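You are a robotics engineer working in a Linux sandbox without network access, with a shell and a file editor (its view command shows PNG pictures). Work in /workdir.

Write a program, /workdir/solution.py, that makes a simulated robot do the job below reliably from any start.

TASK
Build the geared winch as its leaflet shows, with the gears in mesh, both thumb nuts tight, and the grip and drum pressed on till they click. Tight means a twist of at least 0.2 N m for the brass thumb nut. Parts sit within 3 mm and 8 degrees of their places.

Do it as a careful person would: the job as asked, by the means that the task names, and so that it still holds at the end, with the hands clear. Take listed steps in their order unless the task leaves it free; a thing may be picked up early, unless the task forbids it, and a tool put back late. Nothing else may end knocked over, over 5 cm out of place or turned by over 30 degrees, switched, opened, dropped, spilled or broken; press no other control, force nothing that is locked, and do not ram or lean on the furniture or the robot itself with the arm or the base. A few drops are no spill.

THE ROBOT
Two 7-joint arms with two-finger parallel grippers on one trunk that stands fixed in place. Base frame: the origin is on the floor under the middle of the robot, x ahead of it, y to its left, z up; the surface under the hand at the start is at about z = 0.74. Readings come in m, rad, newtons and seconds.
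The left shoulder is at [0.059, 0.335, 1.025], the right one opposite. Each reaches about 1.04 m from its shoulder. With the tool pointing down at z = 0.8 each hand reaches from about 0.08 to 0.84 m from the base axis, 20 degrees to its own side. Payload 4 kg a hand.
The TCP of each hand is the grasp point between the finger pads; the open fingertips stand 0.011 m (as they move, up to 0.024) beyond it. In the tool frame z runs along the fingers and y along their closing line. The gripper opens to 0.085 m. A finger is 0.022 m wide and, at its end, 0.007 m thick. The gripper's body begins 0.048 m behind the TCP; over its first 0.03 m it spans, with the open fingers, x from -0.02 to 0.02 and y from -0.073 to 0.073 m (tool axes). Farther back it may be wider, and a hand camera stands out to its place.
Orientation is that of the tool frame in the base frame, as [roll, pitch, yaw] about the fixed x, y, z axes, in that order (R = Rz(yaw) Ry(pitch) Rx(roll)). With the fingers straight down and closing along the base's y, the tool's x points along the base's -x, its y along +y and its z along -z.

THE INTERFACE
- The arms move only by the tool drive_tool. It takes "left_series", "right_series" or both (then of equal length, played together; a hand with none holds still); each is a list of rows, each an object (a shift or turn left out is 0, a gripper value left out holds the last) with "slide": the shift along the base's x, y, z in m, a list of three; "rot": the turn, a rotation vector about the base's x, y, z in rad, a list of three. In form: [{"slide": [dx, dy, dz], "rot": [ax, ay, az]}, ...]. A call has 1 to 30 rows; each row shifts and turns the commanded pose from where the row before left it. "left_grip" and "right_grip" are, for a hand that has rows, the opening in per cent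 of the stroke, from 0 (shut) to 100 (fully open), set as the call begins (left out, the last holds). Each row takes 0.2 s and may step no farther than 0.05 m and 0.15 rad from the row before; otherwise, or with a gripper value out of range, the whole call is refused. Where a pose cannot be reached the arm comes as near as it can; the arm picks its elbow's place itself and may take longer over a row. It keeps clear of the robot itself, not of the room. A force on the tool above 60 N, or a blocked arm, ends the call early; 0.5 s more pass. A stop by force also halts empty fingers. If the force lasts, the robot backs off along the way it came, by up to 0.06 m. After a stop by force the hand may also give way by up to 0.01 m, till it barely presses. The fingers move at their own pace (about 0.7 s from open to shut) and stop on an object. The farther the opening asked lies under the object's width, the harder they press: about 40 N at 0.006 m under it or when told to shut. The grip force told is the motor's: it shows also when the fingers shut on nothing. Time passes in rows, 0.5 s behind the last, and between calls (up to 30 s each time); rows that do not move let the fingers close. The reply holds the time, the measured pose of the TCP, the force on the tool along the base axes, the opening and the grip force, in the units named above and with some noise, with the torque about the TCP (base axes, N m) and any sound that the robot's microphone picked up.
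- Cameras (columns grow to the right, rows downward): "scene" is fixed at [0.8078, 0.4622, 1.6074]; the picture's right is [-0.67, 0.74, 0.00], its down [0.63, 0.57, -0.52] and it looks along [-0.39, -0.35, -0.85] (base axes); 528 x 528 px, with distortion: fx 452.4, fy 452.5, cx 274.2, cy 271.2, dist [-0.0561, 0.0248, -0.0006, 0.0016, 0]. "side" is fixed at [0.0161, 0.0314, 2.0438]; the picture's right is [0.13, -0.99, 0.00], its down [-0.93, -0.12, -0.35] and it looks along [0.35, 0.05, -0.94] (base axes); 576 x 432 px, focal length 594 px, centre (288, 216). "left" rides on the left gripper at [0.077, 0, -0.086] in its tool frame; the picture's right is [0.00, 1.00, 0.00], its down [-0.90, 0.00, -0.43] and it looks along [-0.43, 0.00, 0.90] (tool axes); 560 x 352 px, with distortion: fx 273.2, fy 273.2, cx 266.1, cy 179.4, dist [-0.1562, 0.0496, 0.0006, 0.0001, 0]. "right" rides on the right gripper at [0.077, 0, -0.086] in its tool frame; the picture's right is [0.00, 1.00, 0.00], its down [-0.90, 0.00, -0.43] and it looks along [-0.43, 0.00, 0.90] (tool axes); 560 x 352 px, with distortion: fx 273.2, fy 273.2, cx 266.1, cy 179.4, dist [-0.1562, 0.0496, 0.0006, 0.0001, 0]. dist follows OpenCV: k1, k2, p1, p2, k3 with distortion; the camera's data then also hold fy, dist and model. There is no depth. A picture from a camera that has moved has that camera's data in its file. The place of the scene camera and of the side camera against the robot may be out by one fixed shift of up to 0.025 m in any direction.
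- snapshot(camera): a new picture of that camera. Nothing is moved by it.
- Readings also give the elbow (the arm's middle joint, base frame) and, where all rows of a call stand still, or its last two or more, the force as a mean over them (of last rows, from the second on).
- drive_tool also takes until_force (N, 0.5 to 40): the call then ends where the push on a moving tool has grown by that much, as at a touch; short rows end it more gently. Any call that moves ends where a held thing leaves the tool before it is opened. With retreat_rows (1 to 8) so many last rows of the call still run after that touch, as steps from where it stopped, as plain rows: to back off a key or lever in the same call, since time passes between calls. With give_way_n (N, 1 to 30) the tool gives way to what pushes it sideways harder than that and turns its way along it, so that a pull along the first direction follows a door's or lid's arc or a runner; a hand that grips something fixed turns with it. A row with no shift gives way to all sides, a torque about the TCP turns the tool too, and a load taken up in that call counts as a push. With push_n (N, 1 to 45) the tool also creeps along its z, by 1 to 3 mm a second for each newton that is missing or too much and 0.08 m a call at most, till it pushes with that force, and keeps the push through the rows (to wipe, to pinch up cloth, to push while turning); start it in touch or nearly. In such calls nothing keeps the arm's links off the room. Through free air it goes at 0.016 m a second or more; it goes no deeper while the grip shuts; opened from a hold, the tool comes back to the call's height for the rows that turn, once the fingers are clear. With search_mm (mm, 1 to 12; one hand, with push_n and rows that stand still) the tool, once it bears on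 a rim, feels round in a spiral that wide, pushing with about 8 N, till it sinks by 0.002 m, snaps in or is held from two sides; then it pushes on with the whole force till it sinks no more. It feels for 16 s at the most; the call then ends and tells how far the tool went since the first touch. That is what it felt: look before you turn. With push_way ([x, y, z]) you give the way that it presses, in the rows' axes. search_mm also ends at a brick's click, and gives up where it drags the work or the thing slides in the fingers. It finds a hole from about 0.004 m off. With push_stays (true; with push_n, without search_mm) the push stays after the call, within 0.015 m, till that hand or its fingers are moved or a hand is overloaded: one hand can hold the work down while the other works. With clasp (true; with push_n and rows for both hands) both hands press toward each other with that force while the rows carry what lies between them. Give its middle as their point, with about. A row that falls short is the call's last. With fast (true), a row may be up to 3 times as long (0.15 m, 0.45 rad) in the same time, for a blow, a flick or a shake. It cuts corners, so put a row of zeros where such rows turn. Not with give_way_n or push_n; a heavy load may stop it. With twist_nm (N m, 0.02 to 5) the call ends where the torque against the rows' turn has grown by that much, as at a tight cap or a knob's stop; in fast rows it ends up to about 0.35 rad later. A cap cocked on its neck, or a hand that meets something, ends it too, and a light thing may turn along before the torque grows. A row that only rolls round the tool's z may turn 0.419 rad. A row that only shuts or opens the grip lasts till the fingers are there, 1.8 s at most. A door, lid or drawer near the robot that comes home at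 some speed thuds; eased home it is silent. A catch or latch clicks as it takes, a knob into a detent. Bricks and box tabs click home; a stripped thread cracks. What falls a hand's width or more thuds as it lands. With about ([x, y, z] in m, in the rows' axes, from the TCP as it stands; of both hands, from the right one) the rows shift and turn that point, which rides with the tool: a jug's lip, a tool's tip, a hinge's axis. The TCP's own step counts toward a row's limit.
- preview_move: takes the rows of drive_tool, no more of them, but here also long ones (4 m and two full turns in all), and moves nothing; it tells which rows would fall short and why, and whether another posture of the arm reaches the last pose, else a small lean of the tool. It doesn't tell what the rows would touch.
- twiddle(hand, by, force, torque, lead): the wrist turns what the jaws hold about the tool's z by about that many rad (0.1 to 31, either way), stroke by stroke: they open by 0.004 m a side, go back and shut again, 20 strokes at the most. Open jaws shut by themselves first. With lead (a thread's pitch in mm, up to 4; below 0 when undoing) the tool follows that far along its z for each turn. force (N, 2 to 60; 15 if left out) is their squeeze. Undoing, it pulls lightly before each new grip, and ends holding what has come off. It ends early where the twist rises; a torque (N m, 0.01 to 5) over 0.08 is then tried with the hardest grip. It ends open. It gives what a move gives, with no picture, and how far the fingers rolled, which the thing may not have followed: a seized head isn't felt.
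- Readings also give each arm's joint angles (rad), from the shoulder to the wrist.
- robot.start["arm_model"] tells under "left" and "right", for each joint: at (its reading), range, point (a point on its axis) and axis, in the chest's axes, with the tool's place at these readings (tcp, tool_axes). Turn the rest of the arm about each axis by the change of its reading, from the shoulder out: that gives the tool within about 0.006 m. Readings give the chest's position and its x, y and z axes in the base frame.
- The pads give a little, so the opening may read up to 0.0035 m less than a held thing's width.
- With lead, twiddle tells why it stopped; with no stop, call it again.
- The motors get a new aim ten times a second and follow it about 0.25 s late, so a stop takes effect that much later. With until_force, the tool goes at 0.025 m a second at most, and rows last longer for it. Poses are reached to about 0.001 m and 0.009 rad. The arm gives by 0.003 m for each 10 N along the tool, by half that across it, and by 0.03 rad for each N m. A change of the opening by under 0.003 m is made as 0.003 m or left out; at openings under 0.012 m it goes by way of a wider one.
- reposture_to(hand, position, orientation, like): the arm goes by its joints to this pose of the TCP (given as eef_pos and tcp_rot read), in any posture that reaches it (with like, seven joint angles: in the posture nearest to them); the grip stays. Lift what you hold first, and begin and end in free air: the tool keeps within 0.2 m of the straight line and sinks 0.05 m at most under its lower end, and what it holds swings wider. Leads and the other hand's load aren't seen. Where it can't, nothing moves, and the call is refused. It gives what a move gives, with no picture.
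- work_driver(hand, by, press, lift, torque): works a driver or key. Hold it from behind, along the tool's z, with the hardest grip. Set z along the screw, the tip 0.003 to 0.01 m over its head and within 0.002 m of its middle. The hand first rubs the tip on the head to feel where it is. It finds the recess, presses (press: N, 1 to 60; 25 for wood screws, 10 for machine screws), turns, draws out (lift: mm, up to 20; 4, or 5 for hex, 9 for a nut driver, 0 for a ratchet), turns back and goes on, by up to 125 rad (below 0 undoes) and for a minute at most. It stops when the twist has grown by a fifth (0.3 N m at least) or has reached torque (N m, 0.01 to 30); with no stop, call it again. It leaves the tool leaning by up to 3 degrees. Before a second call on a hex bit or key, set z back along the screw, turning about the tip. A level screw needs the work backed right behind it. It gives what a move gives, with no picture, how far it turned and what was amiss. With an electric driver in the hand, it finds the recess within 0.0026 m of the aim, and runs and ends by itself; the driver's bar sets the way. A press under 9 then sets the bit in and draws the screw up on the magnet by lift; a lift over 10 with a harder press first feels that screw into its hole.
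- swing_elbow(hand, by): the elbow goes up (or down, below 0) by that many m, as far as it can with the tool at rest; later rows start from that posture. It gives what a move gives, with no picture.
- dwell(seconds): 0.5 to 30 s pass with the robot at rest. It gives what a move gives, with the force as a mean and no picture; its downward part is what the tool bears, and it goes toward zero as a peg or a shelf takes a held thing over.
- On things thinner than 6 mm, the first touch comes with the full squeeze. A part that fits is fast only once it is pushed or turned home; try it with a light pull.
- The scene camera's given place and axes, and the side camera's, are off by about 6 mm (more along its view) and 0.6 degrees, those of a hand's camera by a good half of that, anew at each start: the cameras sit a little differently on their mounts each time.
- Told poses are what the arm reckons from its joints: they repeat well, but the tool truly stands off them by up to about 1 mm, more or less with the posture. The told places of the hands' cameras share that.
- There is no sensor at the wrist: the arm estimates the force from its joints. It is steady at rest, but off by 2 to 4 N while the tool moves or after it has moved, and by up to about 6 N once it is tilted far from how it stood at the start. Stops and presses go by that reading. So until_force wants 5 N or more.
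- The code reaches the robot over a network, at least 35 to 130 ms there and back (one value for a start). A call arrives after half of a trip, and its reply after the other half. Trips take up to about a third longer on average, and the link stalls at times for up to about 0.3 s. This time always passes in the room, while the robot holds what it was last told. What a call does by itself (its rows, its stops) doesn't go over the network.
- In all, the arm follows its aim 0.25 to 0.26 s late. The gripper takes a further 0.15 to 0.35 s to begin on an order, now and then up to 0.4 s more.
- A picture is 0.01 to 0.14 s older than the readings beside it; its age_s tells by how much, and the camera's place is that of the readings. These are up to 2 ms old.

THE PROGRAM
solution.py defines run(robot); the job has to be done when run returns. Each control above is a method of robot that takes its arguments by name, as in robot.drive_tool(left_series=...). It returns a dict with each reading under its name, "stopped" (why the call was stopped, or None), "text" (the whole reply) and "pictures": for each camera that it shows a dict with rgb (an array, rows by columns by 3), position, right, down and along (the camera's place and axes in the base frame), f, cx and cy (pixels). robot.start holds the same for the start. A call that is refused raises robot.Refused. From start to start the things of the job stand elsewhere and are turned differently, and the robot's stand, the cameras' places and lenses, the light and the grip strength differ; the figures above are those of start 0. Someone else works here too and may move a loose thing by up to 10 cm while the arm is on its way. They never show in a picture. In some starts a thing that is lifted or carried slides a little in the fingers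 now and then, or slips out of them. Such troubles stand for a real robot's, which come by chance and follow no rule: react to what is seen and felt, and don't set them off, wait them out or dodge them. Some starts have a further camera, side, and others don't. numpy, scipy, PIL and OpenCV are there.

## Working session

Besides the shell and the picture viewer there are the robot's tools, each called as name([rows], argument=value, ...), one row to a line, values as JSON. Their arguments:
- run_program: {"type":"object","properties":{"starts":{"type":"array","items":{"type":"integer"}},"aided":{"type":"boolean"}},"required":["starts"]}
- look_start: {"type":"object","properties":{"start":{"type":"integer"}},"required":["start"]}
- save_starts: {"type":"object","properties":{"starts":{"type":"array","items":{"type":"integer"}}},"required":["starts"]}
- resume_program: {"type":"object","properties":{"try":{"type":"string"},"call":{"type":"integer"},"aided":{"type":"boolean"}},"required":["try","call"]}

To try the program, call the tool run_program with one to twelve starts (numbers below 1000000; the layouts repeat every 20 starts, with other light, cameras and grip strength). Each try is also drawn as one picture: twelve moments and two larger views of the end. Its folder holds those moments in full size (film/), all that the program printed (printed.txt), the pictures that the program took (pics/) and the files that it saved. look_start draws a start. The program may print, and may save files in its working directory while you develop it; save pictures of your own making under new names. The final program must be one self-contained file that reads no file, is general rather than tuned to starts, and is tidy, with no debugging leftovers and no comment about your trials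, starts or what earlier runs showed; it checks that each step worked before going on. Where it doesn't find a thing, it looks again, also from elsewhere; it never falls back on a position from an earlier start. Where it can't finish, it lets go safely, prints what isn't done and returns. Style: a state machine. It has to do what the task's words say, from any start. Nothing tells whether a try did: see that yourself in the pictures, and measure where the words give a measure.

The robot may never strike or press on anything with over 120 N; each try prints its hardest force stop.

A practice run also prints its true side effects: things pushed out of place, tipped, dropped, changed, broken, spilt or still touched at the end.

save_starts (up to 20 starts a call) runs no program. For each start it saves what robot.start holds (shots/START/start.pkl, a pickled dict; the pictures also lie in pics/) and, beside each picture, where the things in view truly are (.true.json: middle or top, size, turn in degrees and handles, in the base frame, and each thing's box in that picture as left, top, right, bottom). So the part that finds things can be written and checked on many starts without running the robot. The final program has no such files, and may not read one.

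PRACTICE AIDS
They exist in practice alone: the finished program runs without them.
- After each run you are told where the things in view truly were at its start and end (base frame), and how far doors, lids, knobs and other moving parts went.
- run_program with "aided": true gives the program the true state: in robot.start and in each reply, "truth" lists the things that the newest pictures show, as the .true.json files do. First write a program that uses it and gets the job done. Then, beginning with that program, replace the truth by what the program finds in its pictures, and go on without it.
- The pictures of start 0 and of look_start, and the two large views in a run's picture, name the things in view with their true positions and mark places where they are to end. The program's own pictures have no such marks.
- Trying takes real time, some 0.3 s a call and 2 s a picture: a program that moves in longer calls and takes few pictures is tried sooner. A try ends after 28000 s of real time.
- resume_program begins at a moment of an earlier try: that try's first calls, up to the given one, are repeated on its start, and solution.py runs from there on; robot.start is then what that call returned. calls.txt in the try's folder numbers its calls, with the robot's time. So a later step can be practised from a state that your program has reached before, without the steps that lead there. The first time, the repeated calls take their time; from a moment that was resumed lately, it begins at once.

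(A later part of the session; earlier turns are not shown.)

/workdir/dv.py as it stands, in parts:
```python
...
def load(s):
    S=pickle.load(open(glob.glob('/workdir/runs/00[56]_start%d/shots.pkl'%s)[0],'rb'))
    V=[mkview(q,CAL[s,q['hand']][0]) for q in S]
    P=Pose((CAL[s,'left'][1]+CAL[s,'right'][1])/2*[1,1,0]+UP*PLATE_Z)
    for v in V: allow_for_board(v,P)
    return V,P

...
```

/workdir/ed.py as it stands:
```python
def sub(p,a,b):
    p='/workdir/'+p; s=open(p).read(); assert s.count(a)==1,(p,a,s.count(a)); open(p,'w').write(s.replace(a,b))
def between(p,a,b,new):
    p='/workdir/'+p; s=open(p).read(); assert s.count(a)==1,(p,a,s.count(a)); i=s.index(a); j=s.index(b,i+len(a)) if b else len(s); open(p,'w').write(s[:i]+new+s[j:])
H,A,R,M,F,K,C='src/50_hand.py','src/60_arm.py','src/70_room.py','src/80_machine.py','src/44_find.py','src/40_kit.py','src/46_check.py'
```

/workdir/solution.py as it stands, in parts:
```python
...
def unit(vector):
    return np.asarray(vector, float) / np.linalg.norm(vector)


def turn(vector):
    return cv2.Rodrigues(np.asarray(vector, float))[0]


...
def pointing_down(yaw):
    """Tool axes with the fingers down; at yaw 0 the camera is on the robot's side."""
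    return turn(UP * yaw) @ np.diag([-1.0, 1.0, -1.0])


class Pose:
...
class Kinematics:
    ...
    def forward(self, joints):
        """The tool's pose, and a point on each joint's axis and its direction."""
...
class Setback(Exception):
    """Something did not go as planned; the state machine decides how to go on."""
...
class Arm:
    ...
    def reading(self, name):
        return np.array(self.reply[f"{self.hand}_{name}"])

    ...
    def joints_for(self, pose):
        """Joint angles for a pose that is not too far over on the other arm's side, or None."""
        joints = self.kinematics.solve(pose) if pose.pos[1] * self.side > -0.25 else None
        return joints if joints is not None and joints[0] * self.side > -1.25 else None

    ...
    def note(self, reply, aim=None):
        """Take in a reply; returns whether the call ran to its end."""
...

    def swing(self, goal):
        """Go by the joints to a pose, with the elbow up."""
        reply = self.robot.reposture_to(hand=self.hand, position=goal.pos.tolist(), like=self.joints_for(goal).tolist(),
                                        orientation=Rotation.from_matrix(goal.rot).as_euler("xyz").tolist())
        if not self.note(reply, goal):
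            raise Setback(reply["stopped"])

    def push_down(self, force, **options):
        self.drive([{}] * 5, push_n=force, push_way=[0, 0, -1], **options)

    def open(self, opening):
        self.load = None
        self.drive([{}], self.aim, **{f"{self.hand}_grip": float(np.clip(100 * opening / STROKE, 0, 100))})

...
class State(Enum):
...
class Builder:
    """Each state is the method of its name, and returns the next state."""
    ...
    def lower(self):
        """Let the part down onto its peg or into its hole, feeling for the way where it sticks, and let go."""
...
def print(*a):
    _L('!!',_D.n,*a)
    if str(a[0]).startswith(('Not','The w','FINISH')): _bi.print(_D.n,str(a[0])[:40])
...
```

```bash
cd /workdir; grep -n '!!\|FORCED' runs/020_start105/log.txt | cut -c1-120 | tail -24; tail -75 runs/020_start105/log.txt | grep -v 'find_leaflet' | cut -c1-170 | head -60
```

```text
383:FORCED DROP 0.6721792294411627 [563.9  -3.5 854.6]
384:!! 1233 CARRY: the red grip has left the fingers
396:FORCED DROP 0.21021203385784454 [645.4  16.9 854.4]
397:!! 1286 CARRY: the red grip has left the fingers
423:FORCED DROP 0.08568027877359614 [ 546.2 -255.6  843.2]
424:!! 1375 CARRY: the drum has left the fingers
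434:FORCED DROP 0.9671677731928523 [552.6   3.2 858.2]
435:!! 1423 CARRY: the drum has left the fingers
455:!! 1482 PUT_BY: the left arm has no free way
461:!! 1489 PUT_BY: the left arm has no free way
467:!! 1496 PUT_BY: the left arm has no free way
473:!! 1503 PUT_BY: the left arm has no free way
479:!! 1510 PUT_BY: the left arm has no free way
485:!! 1517 PUT_BY: the left arm has no free way
491:!! 1524 PUT_BY: the left arm has no free way
497:!! 1531 PUT_BY: the left arm has no free way
503:!! 1538 PUT_BY: the left arm has no free way
509:!! 1545 PUT_BY: the left arm has no free way
515:!! 1552 PUT_BY: the left arm has no free way
521:!! 1559 PUT_BY: the left arm has no free way
527:!! 1566 PUT_BY: the left arm has no free way
533:!! 1573 PUT_BY: the left arm has no free way
539:!! 1580 PUT_BY: the left arm has no free way
542:!! 1584 Not done: drum
1497 PUT_BY 16 drum t4155 real4692
   1498 reposture_to REFUSED it found no way there; nothing moved [ 637.7   72.2 1050. ] [ 0.1  0.5  0.   1.7 -1.4  0.8  2. ] [ 0.1  0.7  0.   1.6  1.7 -0.8 -1.1]
   1500 reposture_to REFUSED it found no way there; nothing moved [ 380.   -34.9 1000. ] [ 0.9  0.5  0.   1.4  0.   1.3 -0.9] [ 0.1  0.7  0.   1.6  1.7 -0.8 -1.1]
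   1502 reposture_to REFUSED it found no way there; nothing moved [ 380.   -34.9 1000. ] [ 0.9  0.5  0.   1.4  0.   1.3 -0.9] [ 0.1  0.7  0.   1.6  1.7 -0.8 -1.1]
!! 1503 PUT_BY: the left arm has no free way
1503 RECOVER 16 drum t4159 real4697
1504 PUT_BY 16 drum t4160 real4697
   1505 reposture_to REFUSED it found no way there; nothing moved [ 578.4 -145.1  845.2] [ 0.9  0.8  0.   1.8 -0.7 -0.4 -2.7] [ 0.1  0.7  0.   1.6  1.7 -0.8 -1.1]
   1507 reposture_to REFUSED it found no way there; nothing moved [ 380.   -48.7 1000. ] [ 0.9  0.5  0.   1.4  0.   1.3 -0.9] [ 0.1  0.7  0.   1.6  1.7 -0.8 -1.1]
   1509 reposture_to REFUSED it found no way there; nothing moved [ 380.   -48.7 1000. ] [ 0.9  0.5  0.   1.4  0.   1.3 -0.9] [ 0.1  0.7  0.   1.6  1.7 -0.8 -1.1]
!! 1510 PUT_BY: the left arm has no free way
1510 RECOVER 16 drum t4164 real4702
1511 PUT_BY 16 drum t4165 real4702
   1512 reposture_to REFUSED it found no way there; nothing moved [ 580.  -154.6  850.4] [0.9 0.9 0.  1.2 0.6 0.8 1.8] [ 0.1  0.7  0.   1.6  1.7 -0.8 -1.1]
   1514 reposture_to REFUSED it found no way there; nothing moved [ 380.   -53.5 1000. ] [ 0.9  0.5  0.   1.4  0.   1.3 -0.9] [ 0.1  0.7  0.   1.6  1.7 -0.8 -1.1]
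   1516 reposture_to REFUSED it found no way there; nothing moved [ 380.   -53.5 1000. ] [ 0.9  0.5  0.   1.4  0.   1.3 -0.9] [ 0.1  0.7  0.   1.6  1.7 -0.8 -1.1]
!! 1517 PUT_BY: the left arm has no free way
1517 RECOVER 16 drum t4168 real4706
1518 PUT_BY 16 drum t4169 real4707
   1519 reposture_to REFUSED it found no way there; nothing moved [ 602.  -167.2  850.4] [0.8 0.9 0.  1.3 0.3 0.5 2.6] [ 0.1  0.7  0.   1.6  1.7 -0.8 -1.1]
   1521 reposture_to REFUSED it found no way there; nothing moved [ 380.   -59.8 1000. ] [ 0.9  0.5  0.   1.3  0.   1.3 -0.9] [ 0.1  0.7  0.   1.6  1.7 -0.8 -1.1]
   1523 reposture_to REFUSED it found no way there; nothing moved [ 380.   -59.8 1000. ] [ 0.9  0.5  0.   1.3  0.   1.3 -0.9] [ 0.1  0.7  0.   1.6  1.7 -0.8 -1.1]
!! 1524 PUT_BY: the left arm has no free way
1524 RECOVER 16 drum t4173 real4711
1525 PUT_BY 16 drum t4174 real4712
   1526 reposture_to REFUSED it found no way there; nothing moved [ 637.7   72.2 1050. ] [ 0.1  0.5  0.   1.7 -1.4  0.8  2. ] [ 0.1  0.7  0.   1.6  1.7 -0.8 -1.1]
   1528 reposture_to REFUSED it found no way there; nothing moved [ 380.   -57.5 1000. ] [ 0.9  0.5  0.   1.4  0.   1.3 -0.9] [ 0.1  0.7  0.   1.6  1.7 -0.8 -1.1]
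   1530 reposture_to REFUSED it found no way there; nothing moved [ 380.   -57.5 1000. ] [ 0.9  0.5  0.   1.4  0.   1.3 -0.9] [ 0.1  0.7  0.   1.6  1.7 -0.8 -1.1]
!! 1531 PUT_BY: the left arm has no free way
1531 RECOVER 16 drum t4178 real4717
1532 PUT_BY 16 drum t4179 real4718
   1533 reposture_to REFUSED it found no way there; nothing moved [ 564.2 -124.   904.4] [ 0.7  0.8  0.   1.2 -0.2  0.8 -2.7] [ 0.1  0.7  0.   1.6  1.7 -0.8 -1.1]
   1535 reposture_to REFUSED it found no way there; nothing moved [ 380.   -58.3 1000. ] [ 0.9  0.5  0.   1.3  0.   1.3 -0.9] [ 0.1  0.7  0.   1.6  1.7 -0.8 -1.1]
   1537 reposture_to REFUSED it found no way there; nothing moved [ 380.   -58.3 1000. ] [ 0.9  0.5  0.   1.3  0.   1.3 -0.9] [ 0.1  0.7  0.   1.6  1.7 -0.8 -1.1]
!! 1538 PUT_BY: the left arm has no free way
1538 RECOVER 16 drum t4183 real4722
1539 PUT_BY 16 drum t4184 real4723
   1540 reposture_to REFUSED it found no way there; nothing moved [ 540.6 -119.6  904.4] [0.9 0.9 0.  0.9 0.4 1.3 1.6] [ 0.1  0.7  0.   1.6  1.7 -0.8 -1.1]
   1542 reposture_to REFUSED it found no way there; nothing moved [ 380.   -56.5 1000. ] [ 0.9  0.5  0.   1.4  0.   1.3 -0.9] [ 0.1  0.7  0.   1.6  1.7 -0.8 -1.1]
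   1544 reposture_to REFUSED it found no way there; nothing moved [ 380.   -56.5 1000. ] [ 0.9  0.5  0.   1.4  0.   1.3 -0.9] [ 0.1  0.7  0.   1.6  1.7 -0.8 -1.1]
!! 1545 PUT_BY: the left arm has no free way
1545 RECOVER 16 drum t4188 real4727
1546 PUT_BY 16 drum t4189 real4728
   1547 reposture_to REFUSED it found no way there; nothing moved [ 637.7   72.2 1050. ] [ 0.1  0.5  0.   1.7 -1.4  0.8  2. ] [ 0.1  0.7  0.   1.6  1.7 -0.8 -1.1]
   1549 reposture_to REFUSED it found no way there; nothing moved [ 380.   -35.3 1000. ] [ 0.9  0.5  0.   1.4  0.   1.3 -0.9] [ 0.1  0.7  0.   1.6  1.7 -0.8 -1.1]
   1551 reposture_to REFUSED it found no way there; nothing moved [ 380.   -35.3 1000. ] [ 0.9  0.5  0.   1.4  0.   1.3 -0.9] [ 0.1  0.7  0.   1.6  1.7 -0.8 -1.1]
!! 1552 PUT_BY: the left arm has no free way
1552 RECOVER 16 drum t4193 real4732
1553 PUT_BY 16 drum t4194 real4733
   1554 reposture_to REFUSED it found no way there; nothing moved [ 595.9 -134.6  845.2] [1.  0.9 0.  1.5 1.4 0.7 1.1] [ 0.1  0.7  0.   1.6  1.7 -0.8 -1.1]
   1556 reposture_to REFUSED it found no way there; nothing moved [ 380.   -43.5 1000. ] [ 0.9  0.5  0.   1.4  0.   1.3 -0.9] [ 0.1  0.7  0.   1.6  1.7 -0.8 -1.1]
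   1558 reposture_to REFUSED it found no way there; nothing moved [ 380.   -43.5 1000. ] [ 0.9  0.5  0.   1.4  0.   1.3 -0.9] [ 0.1  0.7  0.   1.6  1.7 -0.8 -1.1]
!! 1559 PUT_BY: the left arm has no free way
1559 RECOVER 16 drum t4197 real4737
1560 PUT_BY 16 drum t4198 real4738
   1561 reposture_to REFUSED it found no way there; nothing moved [ 553.4 -104.4  895.2] [1.1 1.  0.  1.1 0.9 1.3 1.1] [ 0.1  0.7  0.   1.6  1.7 -0.8 -1.1]
   1563 reposture_to REFUSED it found no way there; nothing moved [ 380.   -48.2 1000. ] [ 0.9  0.5  0.   1.4  0.   1.3 -0.9] [ 0.1  0.7  0.   1.6  1.7 -0.8 -1.1]
   1565 reposture_to REFUSED it found no way there; nothing moved [ 380.   -48.2 1000. ] [ 0.9  0.5  0.   1.4  0.   1.3 -0.9] [ 0.1  0.7  0.   1.6  1.7 -0.8 -1.1]
!! 1566 PUT_BY: the left arm has no free way
1566 RECOVER 16 drum t4202 real4743
```

```bash
cd /workdir; grep -n 'FALSE\|SHIFTED' runs/020_start*/log.txt | cut -c1-150; grep -n -B6 -A6 -i 'force on\|60 N\|above 60\|blocked' runs/020_start106/log.txt | cut -c1-200 | head -40; grep -h 'stopped' runs/020_start*/log.txt | sed 's/.*stopped/stopped/; s/row [0-9]*/row N/' | sort | uniq -c
```

```text
86-    pinpoint 2.2s red grip 0.34 [ 623.1 -103.3  763.7] tilt 90 hd -1.8 err [234.1  57.7   8.7] tilt 33
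87-    identify 6.4s red pinion 4 views 0.68 
88-    plan 0.4s left None
89-    plan 0.5s right None
90-    plan 1.5s left lean 90 tip [ 0.  0. 26.] open 21 cost 20.93 tooltilt 23
91-   329 drive l t802 [611.4 -89.5 780.9] F [1.3 0.4 1.2] w12.8 left_=0 
92:   330 drive l t803 [609.9 -90.9 784.2] F [ 2.2 -0.2  0.7] w0.0 until=18 stopped in row 2 (left hand): the force on the tool passed its limit at 60 N (the readings are from after the stop) stops so
93-!! 330 PICK: the red pinion has left the fingers
94-330 RECOVER 6 red pinion t803 real815
95:   331 drive l t804 [609.7 -90.9 782.8] F [2.1 0.3 0. ] w20.8 left_=25  stops so far: 1, the hardest at 60 N
96:   332 drive l t806 [610.1 -90.3 858.2] F [ 2.4 -2.4 -0.6] w20.8  stops so far: 1, the hardest at 60 N
97:   333 drive l t807 [610.1 -90.3 858.2] F [ 2.4 -2.3 -0.6] w85.2 left_=100  stops so far: 1, the hardest at 60 N
98:   334 repos l t810 [615.8 121.3 865.4] F [ 0.8 -2.3  0. ] w85.2  stops so far: 1, the hardest at 60 N
99:   335 drive l t811 [615.7 120.9 865.2] F [ 0.5 -2.2 -0.2] w85.2  stops so far: 1, the hardest at 60 N
100:   337 repos l t818 [576.4 110.6 866.1] F [ 2.2 -1.9 -1. ] w85.2  stops so far: 1, the hardest at 60 N
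101:   338 drive l t819 [576.4 110.7 865.8] F [ 2.3 -1.8 -1. ] w85.2  stops so far: 1, the hardest at 60 N
102-339 LOCATE 6 red pinion t819 real829
103-    plan 0.4s left None
104-    plan 0.5s right None
105:   340 repos l t824 [612.9 -99.8 849.1] F [ 0.8 -0.9  0. ] w85.2  stops so far: 1, the hardest at 60 N
106:   341 drive l t825 [613.1 -99.7 849.2] F [ 0.7 -1.  -0.2] w85.2  stops so far: 1, the hardest at 60 N
107:   343 repos l t835 [613.  -99.7 848.7] F [-0.4 -2.1 -0.4] w85.2  stops so far: 1, the hardest at 60 N
108:   344 drive l t835 [613.  -99.7 848.6] F [-0.4 -2.  -0.4] w85.2  stops so far: 1, the hardest at 60 N
109-    pinpoint 2.1s red pinion 0.84 [ 611.8 -116.4  759.2] tilt 101 hd 20.6 err [-0.2  0.6  0.2] tilt 101
110-    pinpoint 1.0s red grip 0.31 [ 610.1 -106.7  763.7] tilt 90 hd -120.7 err [221.1  54.3   8.7] tilt 33
111-    identify 3.1s red pinion 2 views 0.84 
112:   346 repos l t844 [613.3 -99.7 848.7] F [-0.6 -2.8 -0.3] w85.2  stops so far: 1, the hardest at 60 N
113:   347 drive l t845 [613.3 -99.6 848.7] F [-0.5 -2.7 -0.4] w85.2  stops so far: 1, the hardest at 60 N
114:   349 repos l t855 [ 613.1 -100.   848.8] F [ 1.5 -0.7 -0.8] w85.2  stops so far: 1, the hardest at 60 N
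115:   350 drive l t855 [ 613.2 -100.   849.1] F [ 1.4 -0.6 -1. ] w85.2  stops so far: 1, the hardest at 60 N
116-    pinpoint 3.6s red pinion 0.73 [ 611.8 -116.2  759.1] tilt 100 hd 35.4 err [-0.2  0.8  0.1] tilt 101
117-    pinpoint 1.9s red grip 0.35 [ 609.6 -113.6  763.7] tilt 90 hd 0.2 err [220.6  47.4   8.7] tilt 33
118-    identify 5.5s red pinion 4 views 0.73 
119-    plan 0.5s left None
120-    plan 0.5s right None
121-    plan 1.2s left lean 90 tip [ 3.4 -3.1 25. ] open 62 cost 31.64 tooltilt 22
122:   352 drive l t864 [ 613.2 -100.   849. ] F [ 1.5 -0.6 -1. ] w62.4 left_=73  stops so far: 1, the hardest at 60 N
123:   353 repos l t878 [ 581.6 -112.7  844.6] F [ 1.4 -0.8 -0.8] w62.4  stops so far: 1, the hardest at 60 N
124:   354 drive l t882 [ 607.2 -114.4  781. ] F [ 0.5 -2.7 -1.1] w62.4 until=8  stops so far: 1, the hardest at 60 N
125:   355 drive l t883 [ 607.2 -115.4  784.8] F [ 1.1 -2.5  3.6] w42.0 left_=0  stops so far: 1, the hardest at 60 N
      3 stopped (left hand): the held thing left the tool
      2 stopped (left hand): the held thing left the tool heard: thud
      2 stopped (right hand): the held thing left the tool
     22 stopped in row N (left hand): FELT
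      1 stopped in row N (left hand): it sank and bears again, or is held from two sides the left tool went since the first touch: [-0.0009, -0.0005, -0.0123]
      1 stopped in row N (left hand): it sank and bears again, or is held from two sides the left tool went since the first touch: [0.0, -0.0006, -0.01]
      1 stopped in row N (left hand): it sank and bears again, or is held from two sides the left tool went since the first touch: [0.0001, 0.0011, -0.0102]
      1 stopped in row N (left hand): it sank and bears again, or is held from two sides the left tool went since the first touch: [0.0008, -0.0023, -0.0137]
      1 stopped in row N (left hand): the force on the tool passed its limit at 60 N (the readings are from after the stop) stops so far: 1, the hardest at 60 N
      2 stopped in row N (left hand): the held thing left the tool
     19 stopped in row N (right hand): FELT
      1 stopped in row N (right hand): it sank and bears again, or is held from two sides the right tool went since the first touch: [-0.0006, 0.0017, -0.0128]
      1 stopped in row N (right hand): it sank and bears again, or is held from two sides the right tool went since the first touch: [0.0001, -0.0003, -0.0053]
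      1 stopped in row N (right hand): it sank and bears again, or is held from two sides the right tool went since the first touch: [0.0006, 0.0009, -0.0111]
      1 stopped in row N (right hand): the held thing left the tool
```

```bash
cd /workdir; for s in 103 106 107 108 109 111 112 113; do echo "== $s"; grep '!!' runs/020_start$s/log.txt | grep -v 'CARRY: the .* has left' | cut -d' ' -f3- | sort | uniq -c | sort -rn | cut -c1-90; done; grep -c REFUSED runs/020_start*/log.txt; head -c 600 runs/020_start105/calls.txt; grep -m2 repost runs/020_start105/calls.txt | cut -c1-400
```

```text
== 103
      3 LOCATE: the axle is not where it was
      1 PICK: the fingers did not get the axle
      1 Not done: green double gear, blue double gear, yellow output gear, pillar, pillar,
      1 LOCATE: no axle is to be seen
      1 INSPECT: the short spacer is not on its seat
== 106
      3 PICK: the fingers did not get the red pinion
      1 PICK: the red pinion has left the fingers
      1 PICK: the fingers did not get the short spacer
      1 Not done: bridge, thumb nut, thumb nut, red grip, drum
== 107
      2 LOCATE: the bridge is not where it was
      1 The winch is built.
      1 PICK: the fingers did not get the bridge
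      1 LOCATE: the red grip is not where it was
== 108
      8 LOCATE: the axle is not where it was
      4 PICK: the fingers did not get the axle
      3 DRAG: there is no way to take the axle
      1 PICK: the fingers did not get the tall spacer
      1 Not done: green double gear, blue double gear, yellow output gear, pillar, pillar,
      1 LOCATE: no axle is to be seen
      1 INSPECT: the short spacer is not on its seat
== 109
      1 Not done: bridge, thumb nut, thumb nut, red grip, drum
      1 LOCATE: the pillar is not where it was
      1 INSPECT: the yellow output gear is not on its seat
      1 INSPECT: the red pinion is not on its seat
      1 DRAG: no hand can stand over the pillar
== 111
      1 The winch is built.
      1 PUT_BY: the thumb nut has left the fingers
      1 PICK: the thumb nut has left the fingers
== 112
      1 PICK: the fingers did not get the axle
      1 Not done: green double gear, blue double gear, yellow output gear, pillar, pillar,
== 113
      2 PUT_BY: the left arm has no free way
      1 PICK: the fingers did not get the short spacer
      1 Not done: bridge, thumb nut, thumb nut, red grip, drum
      1 INSPECT: the pillar is not on its seat
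      1 INSPECT: the blue double gear is not on its seat
runs/020_start103/log.txt:1
runs/020_start104/log.txt:2
runs/020_start105/log.txt:45
runs/020_start106/log.txt:2
runs/020_start107/log.txt:1
runs/020_start108/log.txt:1
runs/020_start109/log.txt:0
runs/020_start110/log.txt:4
runs/020_start111/log.txt:2
runs/020_start112/log.txt:0
runs/020_start113/log.txt:3
1 7.5 s reposture_to
2 17.6 s reposture_to
3 18.4 s drive_tool
4 18.4 s snapshot
5 19.7 s reposture_to
6 20.5 s drive_tool
7 20.6 s snapshot
8 21.6 s reposture_to
9 22.4 s drive_tool
10 22.4 s snapshot
11 25.3 s reposture_to
12 26.1 s drive_tool
13 26.2 s snapshot
14 33.3 s reposture_to
15 34.1 s drive_tool
16 34.1 s snapshot
17 44.0 s reposture_to
18 44.8 s drive_tool
19 44.8 s snapshot
20 47.9 s reposture_to
21 48.6 s drive_tool
22 48.7 s snapshot
23 54.0 s reposture_to
24 57.4 s reposture_to
25 58.1 s drive_tool
26 58.2 s snapshot
27 59.5 s reposture_to
28 60.2 s drive_tool
29 60.3 s snapsh1 7.5 s reposture_to
2 17.6 s reposture_to
```

```bash
cd /workdir; cp -r src src_bak5; cat mk.sh; cat > e1.py <<'E'
from ed import *
between(A,'    def swing(self, goal):','    def push_down','''    def swing(self, goal, joints=None, halvings=2):
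        """Go by the joints to a pose, with the elbow up; a way that bends too far for one call is gone in halves."""
        joints = self.joints_for(goal) if joints is None else joints
        try:
            reply = self.robot.reposture_to(hand=self.hand, position=goal.pos.tolist(), like=joints.tolist(),
                                            orientation=Rotation.from_matrix(goal.rot).as_euler("xyz").tolist())
        except self.robot.Refused:
            if not halvings:
                raise
            halfway = (self.reading("joint angles") + joints) / 2
            self.swing(self.kinematics.forward(halfway)[0], halfway, halvings - 1)
            self.swing(goal, joints, halvings - 1)
        else:
            if not self.note(reply, goal):
                raise Setback(reply["stopped"])

''')
E
PYTHONPATH=. python e1.py
cat > exp9.py <<'E'

def run(robot):
    np.set_printoptions(precision=2,suppress=True,linewidth=200)
    log=open('log.txt','w')
    def L(*a): print(*a,file=log,flush=True)
    B=Builder(robot); l,r=B.arms
    r.swing(r.home); l.swing(l.home)
    def stats(a,j0,j1):
        P=np.array([a.kinematics.forward(j)[0].pos for j in np.linspace(j0,j1,40)]); d=unit(P[-1]-P[0]+1e-9); t=np.clip((P-P[0])@d,0,np.linalg.norm(P[-1]-P[0]))
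        return 'dev %.0f sink %.0f'%(np.linalg.norm(P-P[0]-np.outer(t,d),axis=1).max()*1e3,(min(P[0,2],P[-1,2])-P[:,2].min())*1e3),P[:,2].min()
    f=robot.reposture_to
    class P:
        Refused=robot.Refused; start=robot.start
        def reposture_to(s,**k):
            j0=l.reading('joint angles'); st=stats(l,j0,np.array(k['like']))[0]
            try: rr=f(**k); L('   ok',st,abs(np.array(rr['left_joint angles'])-k['like']).max().round(2)); return rr
            except robot.Refused as e: L('   REFUSED',st,str(e)[:50]); raise
    l.robot=P()
    J=[[.1,.7,0,1.6,1.7,-.8,-1.1],[.9,.5,0,1.4,0,1.3,-.9],[.1,.7,0,1.6,1.7,-.8,-1.1],[.1,.5,0,1.7,-1.4,.8,2.],[0,.4,0,1.9,-1.2,1.2,2.3],[.6,.6,0,1.6,-1.5,-.9,.6],[.9,.5,0,1.4,0,1.3,-.9]]
    rng=np.random.default_rng(0)
    while len(J)<30:
        p=Pose([rng.uniform(.4,.65),rng.uniform(0,.35),rng.uniform(.95,1.02)],turn(np.r_[rng.uniform(-.8,.8,2),0])@pointing_down(rng.uniform(0,6.28)))
        j=l.joints_for(p)
        if j is not None and stats(l,np.array(J[-1]),j)[1]>.88 and abs(j-J[-1])[4:6].max()>1.2: J.append(j)
    for j in J:
        j=np.array(j); st,z=stats(l,l.reading('joint angles'),j); L(j,'low %.3f'%z)
        if z<.86: L('skip'); continue
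        try: l.swing(l.kinematics.forward(j)[0],j)
        except (robot.Refused,Setback) as e: L('FAILED',e)
E
cat src/[0-8]*.py exp9.py > solution.py
```

```text
#!/bin/bash
# mk.sh [dev|extra files]
cd /workdir; if [ -z "$1" ]; then cat src/*.py > solution.py; else cat src/*.py "$@" > solution.py; fi; cd /tmp && python -c "exec(open('/workdir/solution.py').read())"; python -m pyflakes /workdir/solution.py 2>/dev/null | head
```

run_program(starts=[105], aided=true)

```text
start 105: the program ran to its end; ended at 236 s after 32 calls; force stops 0; side effects: none; picture: runs/021_start105/film.png
truly, at the start (base frame, m): steel axle middle [0.41, 0.331, 0.768], turned -90.0 degrees; steel axle middle [0.41, 0.297, 0.768], turned -90.0 degrees; steel axle middle [0.41, 0.263, 0.768], turned -90.0 degrees; steel axle middle [0.41, 0.229, 0.768], turned -90.0 degrees; short spacer middle [0.379, 0.368, 0.753], turned -154.0 degrees; tall spacer middle [0.472, 0.416, 0.758], turned -179.0 degrees; red drive pinion middle [0.651, 0.0, 0.774], turned -180.0 degrees; green double gear middle [0.646, -0.263, 0.757], turned -38.0 degrees; blue double gear middle [0.375, -0.209, 0.757], turned -160.0 degrees; yellow output gear middle [0.475, -0.108, 0.765], turned 87.0 degrees; bridge pillar middle [0.666, 0.409, 0.754], turned 13.0 degrees; bridge pillar middle [0.647, 0.279, 0.763], turned -47.0 degrees; winch bridge middle [0.415, 0.065, 0.761], turned -90.0 degrees; brass thumb nut middle [0.471, 0.114, 0.755], turned 178.0 degrees; brass thumb nut middle [0.654, 0.096, 0.755], turned 108.0 degrees; red drive grip middle [0.513, -0.206, 0.757], turned -85.0 degrees
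truly, at the end (base frame, m): steel axle middle [0.41, 0.331, 0.768], turned -90.0 degrees; steel axle middle [0.41, 0.297, 0.768], turned -90.0 degrees; steel axle middle [0.41, 0.263, 0.768], turned -90.0 degrees; steel axle middle [0.41, 0.229, 0.768], turned -90.0 degrees; short spacer middle [0.379, 0.368, 0.753], turned -154.0 degrees; tall spacer middle [0.472, 0.416, 0.758], turned -179.0 degrees; red drive pinion middle [0.651, 0.0, 0.774], turned -180.0 degrees; green double gear middle [0.646, -0.263, 0.757], turned -38.0 degrees; blue double gear middle [0.375, -0.209, 0.757], turned -160.0 degrees; yellow output gear middle [0.475, -0.108, 0.765], turned 87.0 degrees; bridge pillar middle [0.666, 0.409, 0.754], turned 13.0 degrees; bridge pillar middle [0.647, 0.279, 0.763], turned -47.0 degrees; winch bridge middle [0.415, 0.065, 0.761], turned -90.0 degrees; brass thumb nut middle [0.471, 0.114, 0.755], turned 178.0 degrees; brass thumb nut middle [0.654, 0.096, 0.755], turned 108.0 degrees; red drive grip middle [0.513, -0.206, 0.757], turned -85.0 degrees
```

```bash
cd /workdir; cat runs/021_start105/log.txt
```

```text
[ 0.1  0.7  0.   1.6  1.7 -0.8 -1.1] low 0.972
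   ok dev 278 sink 0 0.01
[ 0.9  0.5  0.   1.4  0.   1.3 -0.9] low 0.971
   ok dev 104 sink 0 0.03
[ 0.1  0.7  0.   1.6  1.7 -0.8 -1.1] low 0.972
   ok dev 104 sink 0 0.0
[ 0.1  0.5  0.   1.7 -1.4  0.8  2. ] low 0.940
   ok dev 233 sink 31 0.04
[ 0.   0.4  0.   1.9 -1.2  1.2  2.3] low 1.046
   ok dev 5 sink 4 0.03
[ 0.6  0.6  0.   1.6 -1.5 -0.9  0.6] low 0.994
   ok dev 97 sink 57 0.01
[ 0.9  0.5  0.   1.4  0.   1.3 -0.9] low 0.977
   ok dev 255 sink 6 0.02
[ 0.13  0.52  0.    1.82 -1.49  0.63 -1.32] low 0.967
   ok dev 67 sink 16 0.02
[0.93 0.56 0.   1.48 0.57 1.52 0.56] low 0.913
   ok dev 148 sink 73 0.04
[ 0.05  0.32  0.    2.03 -1.41  0.33 -2.03] low 0.921
   ok dev 112 sink 62 0.02
[ 0.68  0.12  0.    2.24  1.1   0.79 -0.57] low 0.910
   ok dev 135 sink 74 0.09
[ 0.19  0.56  0.    1.37 -0.57  1.28 -0.22] low 0.947
   ok dev 57 sink 48 0.02
[0.7  0.54 0.   1.64 0.92 1.17 1.03] low 0.933
   ok dev 91 sink 61 0.03
[ 0.29  0.64  0.    1.4  -0.64  1.49  2.89] low 0.919
   ok dev 108 sink 69 0.05
[0.76 0.44 0.   1.87 0.97 0.92 0.18] low 0.908
   ok dev 102 sink 57 0.02
[ 0.17  1.01  0.    0.82 -0.79  1.51  1.72] low 0.883
   ok dev 84 sink 72 0.02
[ 0.73  0.22  0.    2.11  1.    1.02 -2.92] low 0.906
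   ok dev 87 sink 48 0.02
[ 0.17  0.36  0.    2.16  1.23 -0.63  0.53] low 0.943
   ok dev 60 sink 50 0.01
[ 0.57  0.25  0.    1.83 -0.29  0.54  0.43] low 0.993
   ok dev 85 sink 0 0.03
[ 0.53  0.51  0.    1.9   1.4   0.86 -2.64] low 0.939
   ok dev 73 sink 45 0.01
[-0.01  0.77  0.    1.14 -0.79  1.52  1.42] low 0.893
   ok dev 142 sink 91 0.03
[ 0.46  0.3   0.    1.83  0.65  0.6  -1.82] low 0.941
   ok dev 72 sink 67 0.04
[-0.27  0.63  0.    1.5  -0.55  1.54 -1.43] low 0.923
   ok dev 57 sink 47 0.02
[0.74 0.55 0.   1.5  0.66 1.31 0.47] low 0.929
   ok dev 54 sink 40 0.03
[ 0.08  0.4   0.    1.99 -0.91  1.02  2.51] low 0.911
   ok dev 81 sink 44 0.04
[ 0.55  0.72  0.    1.26  0.54  1.38 -0.03] low 0.903
   ok dev 67 sink 51 0.01
[ 0.11  0.41  0.    2.07  1.37 -0.4  -0.57] low 0.951
   ok dev 128 sink 2 0.03
[ 0.62  0.63  0.    1.37  0.49  1.4  -2.93] low 0.953
   ok dev 106 sink 1 0.04
[-0.34  0.29  0.    2.16 -1.04  0.82 -1.19] low 0.914
   ok dev 79 sink 38 0.01
[0.68 0.22 0.   2.18 1.09 0.54 0.65] low 0.885
   ok dev 117 sink 66 0.02
```

```bash
cd /workdir; sed -n 436,462p runs/020_start105/log.txt | cut -c1-190; python - <<'E'
import pickle,glob
s=pickle.load(open(glob.glob('shots/*/start.pkl')[0],'rb'))
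print(s['arm_model']['left']['range'])
E
grep -h REFUSED runs/020_start1{03,04,06,07,08,10,11,13}/log.txt | cut -c1-200
```

```text
1423 RECOVER 16 drum t3962 real4537
1432 SURVEY 16 drum t3980 real4549
    find_leaflet 0.3s [721.   91.3 740. ] 4
    likeliest 0.0s 1 of 1; 1.04 [701.  33. 751.] ; 0.41 [545. 165. 823.] ; 0.36 [544. -28. 817.] 
1457 LOCATE 16 drum t4038 real4584
    plan 0.9s left None
    plan 0.9s right None
    pinpoint 1.4s drum 1.12 [700.9  33.5 751. ] tilt 180 hd 90.0 
    identify 1.4s drum 2 views 1.12 
    pinpoint 2.9s drum 1.10 [700.8  33.3 751. ] tilt 180 hd 90.0 
    identify 2.9s drum 4 views 1.10 
    plan 0.9s left None
    plan 0.9s right None
    plan 24.6s left lean 60 tip [1.5 2.6 7. ] open 41 cost 37.21 tooltilt 60
   1474 drive l t4134 [693.4  46.  765.8] F [-4.7  1.2  4.9] w33.6 left_=0 
1475 PUT_BY 16 drum t4138 real4675
   1477 reposture_to REFUSED it found no way there; nothing moved [ 380.   -35.3 1000. ] [ 0.9  0.5  0.   1.4  0.   1.3 -0.9] [ 0.1  0.9 -0.   1.7  1.4 -0.8 -0.6]
   1479 reposture_to REFUSED it found no way there; nothing moved [ 380.   -35.3 1000. ] [ 0.9  0.5  0.   1.4  0.   1.3 -0.9] [ 0.1  0.8 -0.   1.6  1.5 -0.8 -0.9]
   1481 reposture_to REFUSED it found no way there; nothing moved [ 380.   -35.3 1000. ] [ 0.9  0.5  0.   1.4  0.   1.3 -0.9] [ 0.1  0.7  0.   1.6  1.7 -0.8 -1.1]
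!! 1482 PUT_BY: the left arm has no free way
1482 RECOVER 16 drum t4145 real4682
1483 PUT_BY 16 drum t4146 real4682
   1484 reposture_to REFUSED it found no way there; nothing moved [ 595.9 -134.6  845.2] [1.  0.9 0.  1.5 1.4 0.7 1.1] [ 0.1  0.7  0.   1.6  1.7 -0.8 -1.1]
   1486 reposture_to REFUSED it found no way there; nothing moved [ 380.   -43.5 1000. ] [ 0.9  0.5  0.   1.4  0.   1.3 -0.9] [ 0.1  0.7  0.   1.6  1.7 -0.8 -1.1]
   1488 reposture_to REFUSED it found no way there; nothing moved [ 380.   -43.5 1000. ] [ 0.9  0.5  0.   1.4  0.   1.3 -0.9] [ 0.1  0.7  0.   1.6  1.7 -0.8 -1.1]
!! 1489 PUT_BY: the left arm has no free way
1489 RECOVER 16 drum t4149 real4686
[[-3.05433, 3.05433], [-2.19911, 2.19911], [-3.05433, 3.05433], [0.03491, 2.53073], [-3.05433, 3.05433], [-2.04204, 2.04204], [-3.05433, 3.05433]]
   375 reposture_to REFUSED it found no way there; nothing moved [427.7 -18.8 858.1] [ 1.3  1.   0.   1.4  0.9  1.5 -2.5] [ 0.8  0.7 -0.   1.6  0.3  1.3  0.3]
   1603 reposture_to REFUSED it found no way there; nothing moved [630.8 -48.3 916.6] [1.  1.2 0.  0.7 1.  1.6 1.2] [ 0.5  0.7  0.   1.2 -0.4  0.8  0.8]
   1606 reposture_to REFUSED it found no way there; nothing moved [605.7 -31.8 966.6] [1.  1.  0.  0.9 1.  1.6 1.1] [ 0.9  0.5  0.   1.4 -0.   1.3 -0.9]
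   1214 reposture_to REFUSED it found no way there; nothing moved [585.3 -50.2 862.5] [1.  1.3 0.  0.5 0.8 1.7 1.1] [ 0.9  1.1  0.1  1.   0.5  1.5 -2.3]
   1217 reposture_to REFUSED it found no way there; nothing moved [561.  -32.6 962.5] [1.  1.1 0.  0.6 0.8 1.8 1.1] [ 0.8  0.4 -0.   1.4  0.   1.3 -0.8]
   1218 reposture_to REFUSED it found no way there; nothing moved [574.8 201.9 864.4] [-0.1  1.1  0.   1.  -0.7  1.6 -0.8] [-0.3  1.  -0.1  1.5 -1.   1.2  2.5]
   1053 reposture_to REFUSED it found no way there; nothing moved [571.1 -46.1 907. ] [ 1.1  0.8  0.   1.6  1.4  1.  -2.3] [ 0.7  0.9 -0.1  1.2  0.6  0.7  1.9]
   779 reposture_to REFUSED it found no way there; nothing moved [494.3  93.  891.4] [ 1.2  0.8 -0.   1.8 -1.5 -0.9  0.6] [-0.   0.5 -0.   1.9 -1.2  1.2  2.3]
   782 reposture_to REFUSED it found no way there; nothing moved [537.3 134.9 861.4] [ 1.1  0.9 -0.   1.6 -1.5 -0.9  0.7] [-0.   0.4 -0.   1.9 -1.2  1.2  2.3]
   784 reposture_to REFUSED it found no way there; nothing moved [537.3 134.9 861.4] [ 1.1  0.9 -0.   1.6 -1.5 -0.9  0.7] [-0.   0.4 -0.   1.9 -1.2  1.2  2.3]
   787 reposture_to REFUSED it found no way there; nothing moved [434.9 -67.5 861.4] [ 1.   1.2 -0.   1.   0.6  1.9 -2.6] [-0.   0.4 -0.   1.9 -1.2  1.2  2.3]
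   628 reposture_to REFUSED it found no way there; nothing moved [412.4 125.6 856.7] [ 0.1  1.1  0.   1.3 -0.6  1.7  2.7] [ 0.4  0.4  0.   2.2 -0.7  0.5 -1.3]
   657 reposture_to REFUSED it found no way there; nothing moved [464.8 133.4 891. ] [-0.1  0.9  0.   1.5 -0.8  1.5  2.6] [ 0.4  0.5  0.   2.1 -0.7  0.6 -1.3]
   631 reposture_to REFUSED it found no way there; nothing moved [ 448.2 -167.3  914.3] [1.3 0.8 0.  1.6 1.2 0.9 1.1] [ 1.2  1.1  0.1  1.4  1.1  1.2 -2.3]
   634 reposture_to REFUSED it found no way there; nothing moved [ 466.7 -191.   964.3] [1.3 0.7 0.  1.4 1.1 1.  1.3] [ 1.   0.7 -0.   1.1  0.   1.4 -1. ]
   637 reposture_to REFUSED it found no way there; nothing moved [ 423.6 -135.8 1024.3] [1.3 0.5 0.  1.6 1.  1.  1.3] [ 1.   0.8 -0.   0.9  0.   1.5 -1. ]
```

```bash
cd /workdir; python - <<'E'
s=open('exp9.py').read()
s=s.replace("    r.swing(r.home); l.swing(l.home)\n","""    st=State.ORIENT
    B.drawback=lambda arm,part: arm is r
    while st is not State.CARRY: st=getattr(B,st.name.lower())()
    L('held by',B.arm.hand)
    r.swing(r.home); l.swing(l.home)
""")
s=s.replace("[.9,.5,0,1.4,0,1.3,-.9]]","[.9,.5,0,1.4,0,1.3,-.9],[.8,.4,0,1.4,0,1.3,-.8],[1.,1.,0,.6,.8,1.8,1.1],[.8,.4,0,1.4,0,1.3,-.8],[.4,.3,0,2.0,-.7,.6,-1.3],[-.1,.8,0,1.4,-.8,1.5,2.6],[.7,.6,0,1.2,.6,.7,1.9],[1.1,.6,0,1.5,1.4,1,-2.3]]").replace("len(J)<30","len(J)<26")
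open('exp9.py','w').write(s)
E
cat src/[0-8]*.py exp9.py > solution.py
```

```text
(no output)
```

run_program(starts=[105], aided=true)

```text
start 105: the program ran to its end; ended at 380 s after 146 calls; force stops 0; side effects: winch axle3 is still touched; picture: runs/022_start105/film.png
truly, at the start (base frame, m): steel axle middle [0.41, 0.331, 0.768], turned -90.0 degrees; steel axle middle [0.41, 0.297, 0.768], turned -90.0 degrees; steel axle middle [0.41, 0.263, 0.768], turned -90.0 degrees; steel axle middle [0.41, 0.229, 0.768], turned -90.0 degrees; short spacer middle [0.379, 0.368, 0.753], turned -154.0 degrees; tall spacer middle [0.472, 0.416, 0.758], turned -179.0 degrees; red drive pinion middle [0.651, 0.0, 0.774], turned -180.0 degrees; green double gear middle [0.646, -0.263, 0.757], turned -38.0 degrees; blue double gear middle [0.375, -0.209, 0.757], turned -160.0 degrees; yellow output gear middle [0.475, -0.108, 0.765], turned 87.0 degrees; bridge pillar middle [0.666, 0.409, 0.754], turned 13.0 degrees; bridge pillar middle [0.647, 0.279, 0.763], turned -47.0 degrees; winch bridge middle [0.415, 0.065, 0.761], turned -90.0 degrees; brass thumb nut middle [0.471, 0.114, 0.755], turned 178.0 degrees; brass thumb nut middle [0.654, 0.096, 0.755], turned 108.0 degrees; red drive grip middle [0.513, -0.206, 0.757], turned -85.0 degrees
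truly, at the end (base frame, m): steel axle middle [0.41, 0.331, 0.768], turned -90.0 degrees; steel axle middle [0.41, 0.297, 0.768], turned -90.0 degrees; steel axle middle [0.41, 0.263, 0.768], turned -90.0 degrees; steel axle middle [0.499, 0.22, 0.94], turned -111.0 degrees; short spacer middle [0.379, 0.368, 0.753], turned -154.0 degrees; tall spacer middle [0.472, 0.416, 0.758], turned -179.0 degrees; red drive pinion middle [0.651, 0.0, 0.774], turned -180.0 degrees; green double gear middle [0.646, -0.263, 0.757], turned -38.0 degrees; blue double gear middle [0.375, -0.209, 0.757], turned -160.0 degrees; yellow output gear middle [0.475, -0.108, 0.765], turned 87.0 degrees; bridge pillar middle [0.666, 0.409, 0.754], turned 13.0 degrees; bridge pillar middle [0.647, 0.279, 0.763], turned -47.0 degrees; winch bridge middle [0.415, 0.065, 0.761], turned -90.0 degrees; brass thumb nut middle [0.471, 0.114, 0.755], turned 178.0 degrees; brass thumb nut middle [0.654, 0.096, 0.755], turned 108.0 degrees; red drive grip middle [0.513, -0.206, 0.757], turned -85.0 degrees
```

```bash
cd /workdir; cat runs/022_start105/log.txt
```

```text
held by left
[ 0.1  0.7  0.   1.6  1.7 -0.8 -1.1] low 0.972
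   REFUSED dev 274 sink 0 it found no way there; nothing moved
   ok dev 74 sink 1 0.02
   REFUSED dev 83 sink 0 it found no way there; nothing moved
   ok dev 22 sink 0 0.01
   ok dev 21 sink 0 0.01
[ 0.9  0.5  0.   1.4  0.   1.3 -0.9] low 0.971
   REFUSED dev 102 sink 0 it found no way there; nothing moved
   REFUSED dev 33 sink 0 it found no way there; nothing moved
   ok dev 4 sink 0 0.01
   ok dev 7 sink 0 0.03
   ok dev 26 sink 11 0.01
[ 0.1  0.7  0.   1.6  1.7 -0.8 -1.1] low 0.972
   REFUSED dev 105 sink 0 it found no way there; nothing moved
   ok dev 26 sink 11 0.03
   REFUSED dev 33 sink 0 it found no way there; nothing moved
   ok dev 7 sink 0 0.01
   ok dev 4 sink 0 0.01
[ 0.1  0.5  0.   1.7 -1.4  0.8  2. ] low 0.940
   REFUSED dev 233 sink 32 it found no way there; nothing moved
   REFUSED dev 82 sink 0 it found no way there; nothing moved
   ok dev 24 sink 0 0.03
   ok dev 25 sink 0 0.35
   REFUSED dev 94 sink 48 it found no way there; nothing moved
   ok dev 28 sink 0 0.05
   ok dev 32 sink 0 0.04
[ 0.   0.4  0.   1.9 -1.2  1.2  2.3] low 1.046
   ok dev 5 sink 4 0.01
[ 0.6  0.6  0.   1.6 -1.5 -0.9  0.6] low 0.994
   REFUSED dev 97 sink 57 it found no way there; nothing moved
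   ok dev 23 sink 3 0.04
   ok dev 32 sink 0 0.01
[ 0.9  0.5  0.   1.4  0.   1.3 -0.9] low 0.977
   REFUSED dev 254 sink 6 it found no way there; nothing moved
   REFUSED dev 79 sink 0 it found no way there; nothing moved
   ok dev 21 sink 0 0.02
   ok dev 20 sink 0 0.03
   ok dev 75 sink 6 0.02
[ 0.8  0.4  0.   1.4  0.   1.3 -0.8] low 0.983
   ok dev 1 sink 0 0.03
[1.  1.  0.  0.6 0.8 1.8 1.1] low 1.023
   REFUSED dev 14 sink 9 it found no way there; nothing moved
   ok dev 3 sink 0 0.0
   ok dev 4 sink 0 0.04
[ 0.8  0.4  0.   1.4  0.   1.3 -0.8] low 1.022
   REFUSED dev 15 sink 10 it found no way there; nothing moved
   ok dev 5 sink 0 0.01
   ok dev 3 sink 0 0.02
[ 0.4  0.3  0.   2.  -0.7  0.6 -1.3] low 0.947
   ok dev 26 sink 0 0.01
[-0.1  0.8  0.   1.4 -0.8  1.5  2.6] low 0.936
   ok dev 20 sink 10 0.05
[0.7 0.6 0.  1.2 0.6 0.7 1.9] low 0.897
   ok dev 80 sink 50 0.0
[ 1.1  0.6  0.   1.5  1.4  1.  -2.3] low 1.063
   REFUSED dev 28 sink 24 it found no way there; nothing moved
   ok dev 6 sink 0 0.01
   ok dev 5 sink 0 0.03
[ 0.02  0.59  0.    1.58 -0.62  1.32 -0.67] low 0.900
   ok dev 78 sink 52 0.01
[ 0.81  0.66  0.    1.42  0.77  1.33 -1.88] low 0.904
   ok dev 64 sink 47 0.03
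[-0.38  0.54  0.    1.58 -0.49  1.49 -2.14] low 0.925
   REFUSED dev 53 sink 50 it found no way there; nothing moved
   ok dev 18 sink 0 0.04
   ok dev 20 sink 0 0.01
[ 0.75  0.4   0.    1.98  1.08  1.13 -2.87] low 0.926
   ok dev 89 sink 49 0.01
[-0.29  0.53  0.    1.67 -0.59  1.57 -2.75] low 0.928
   ok dev 119 sink 65 0.04
[0.65 0.85 0.   1.13 0.8  1.51 1.14] low 0.922
   ok dev 85 sink 52 0.0
[-0.03  0.99  0.    0.65 -0.5   1.79  1.91] low 0.915
   ok dev 71 sink 57 0.04
[ 0.98  0.37  0.    2.06  1.    0.94 -1.04] low 0.919
   REFUSED dev 45 sink 35 it found no way there; nothing moved
   ok dev 21 sink 2 0.01
   ok dev 13 sink 0 0.03
[ 0.01  0.33  0.    1.88 -0.8   0.93 -2.66] low 0.900
   REFUSED dev 106 sink 54 it found no way there; nothing moved
   ok dev 24 sink 0 0.04
   ok dev 25 sink 0 0.04
[ 0.5   0.59  0.    1.26  0.48  1.19 -2.34] low 0.957
   ok dev 39 sink 31 0.04
[ 0.21  0.54  0.    1.59 -0.82  0.98  0.7 ] low 0.946
   ok dev 54 sink 32 0.03
[ 0.54  0.88  0.    1.05  0.43  1.84 -2.6 ] low 0.912
   REFUSED dev 77 sink 47 it found no way there; nothing moved
   ok dev 23 sink 0 0.0
   ok dev 20 sink 2 0.04
```

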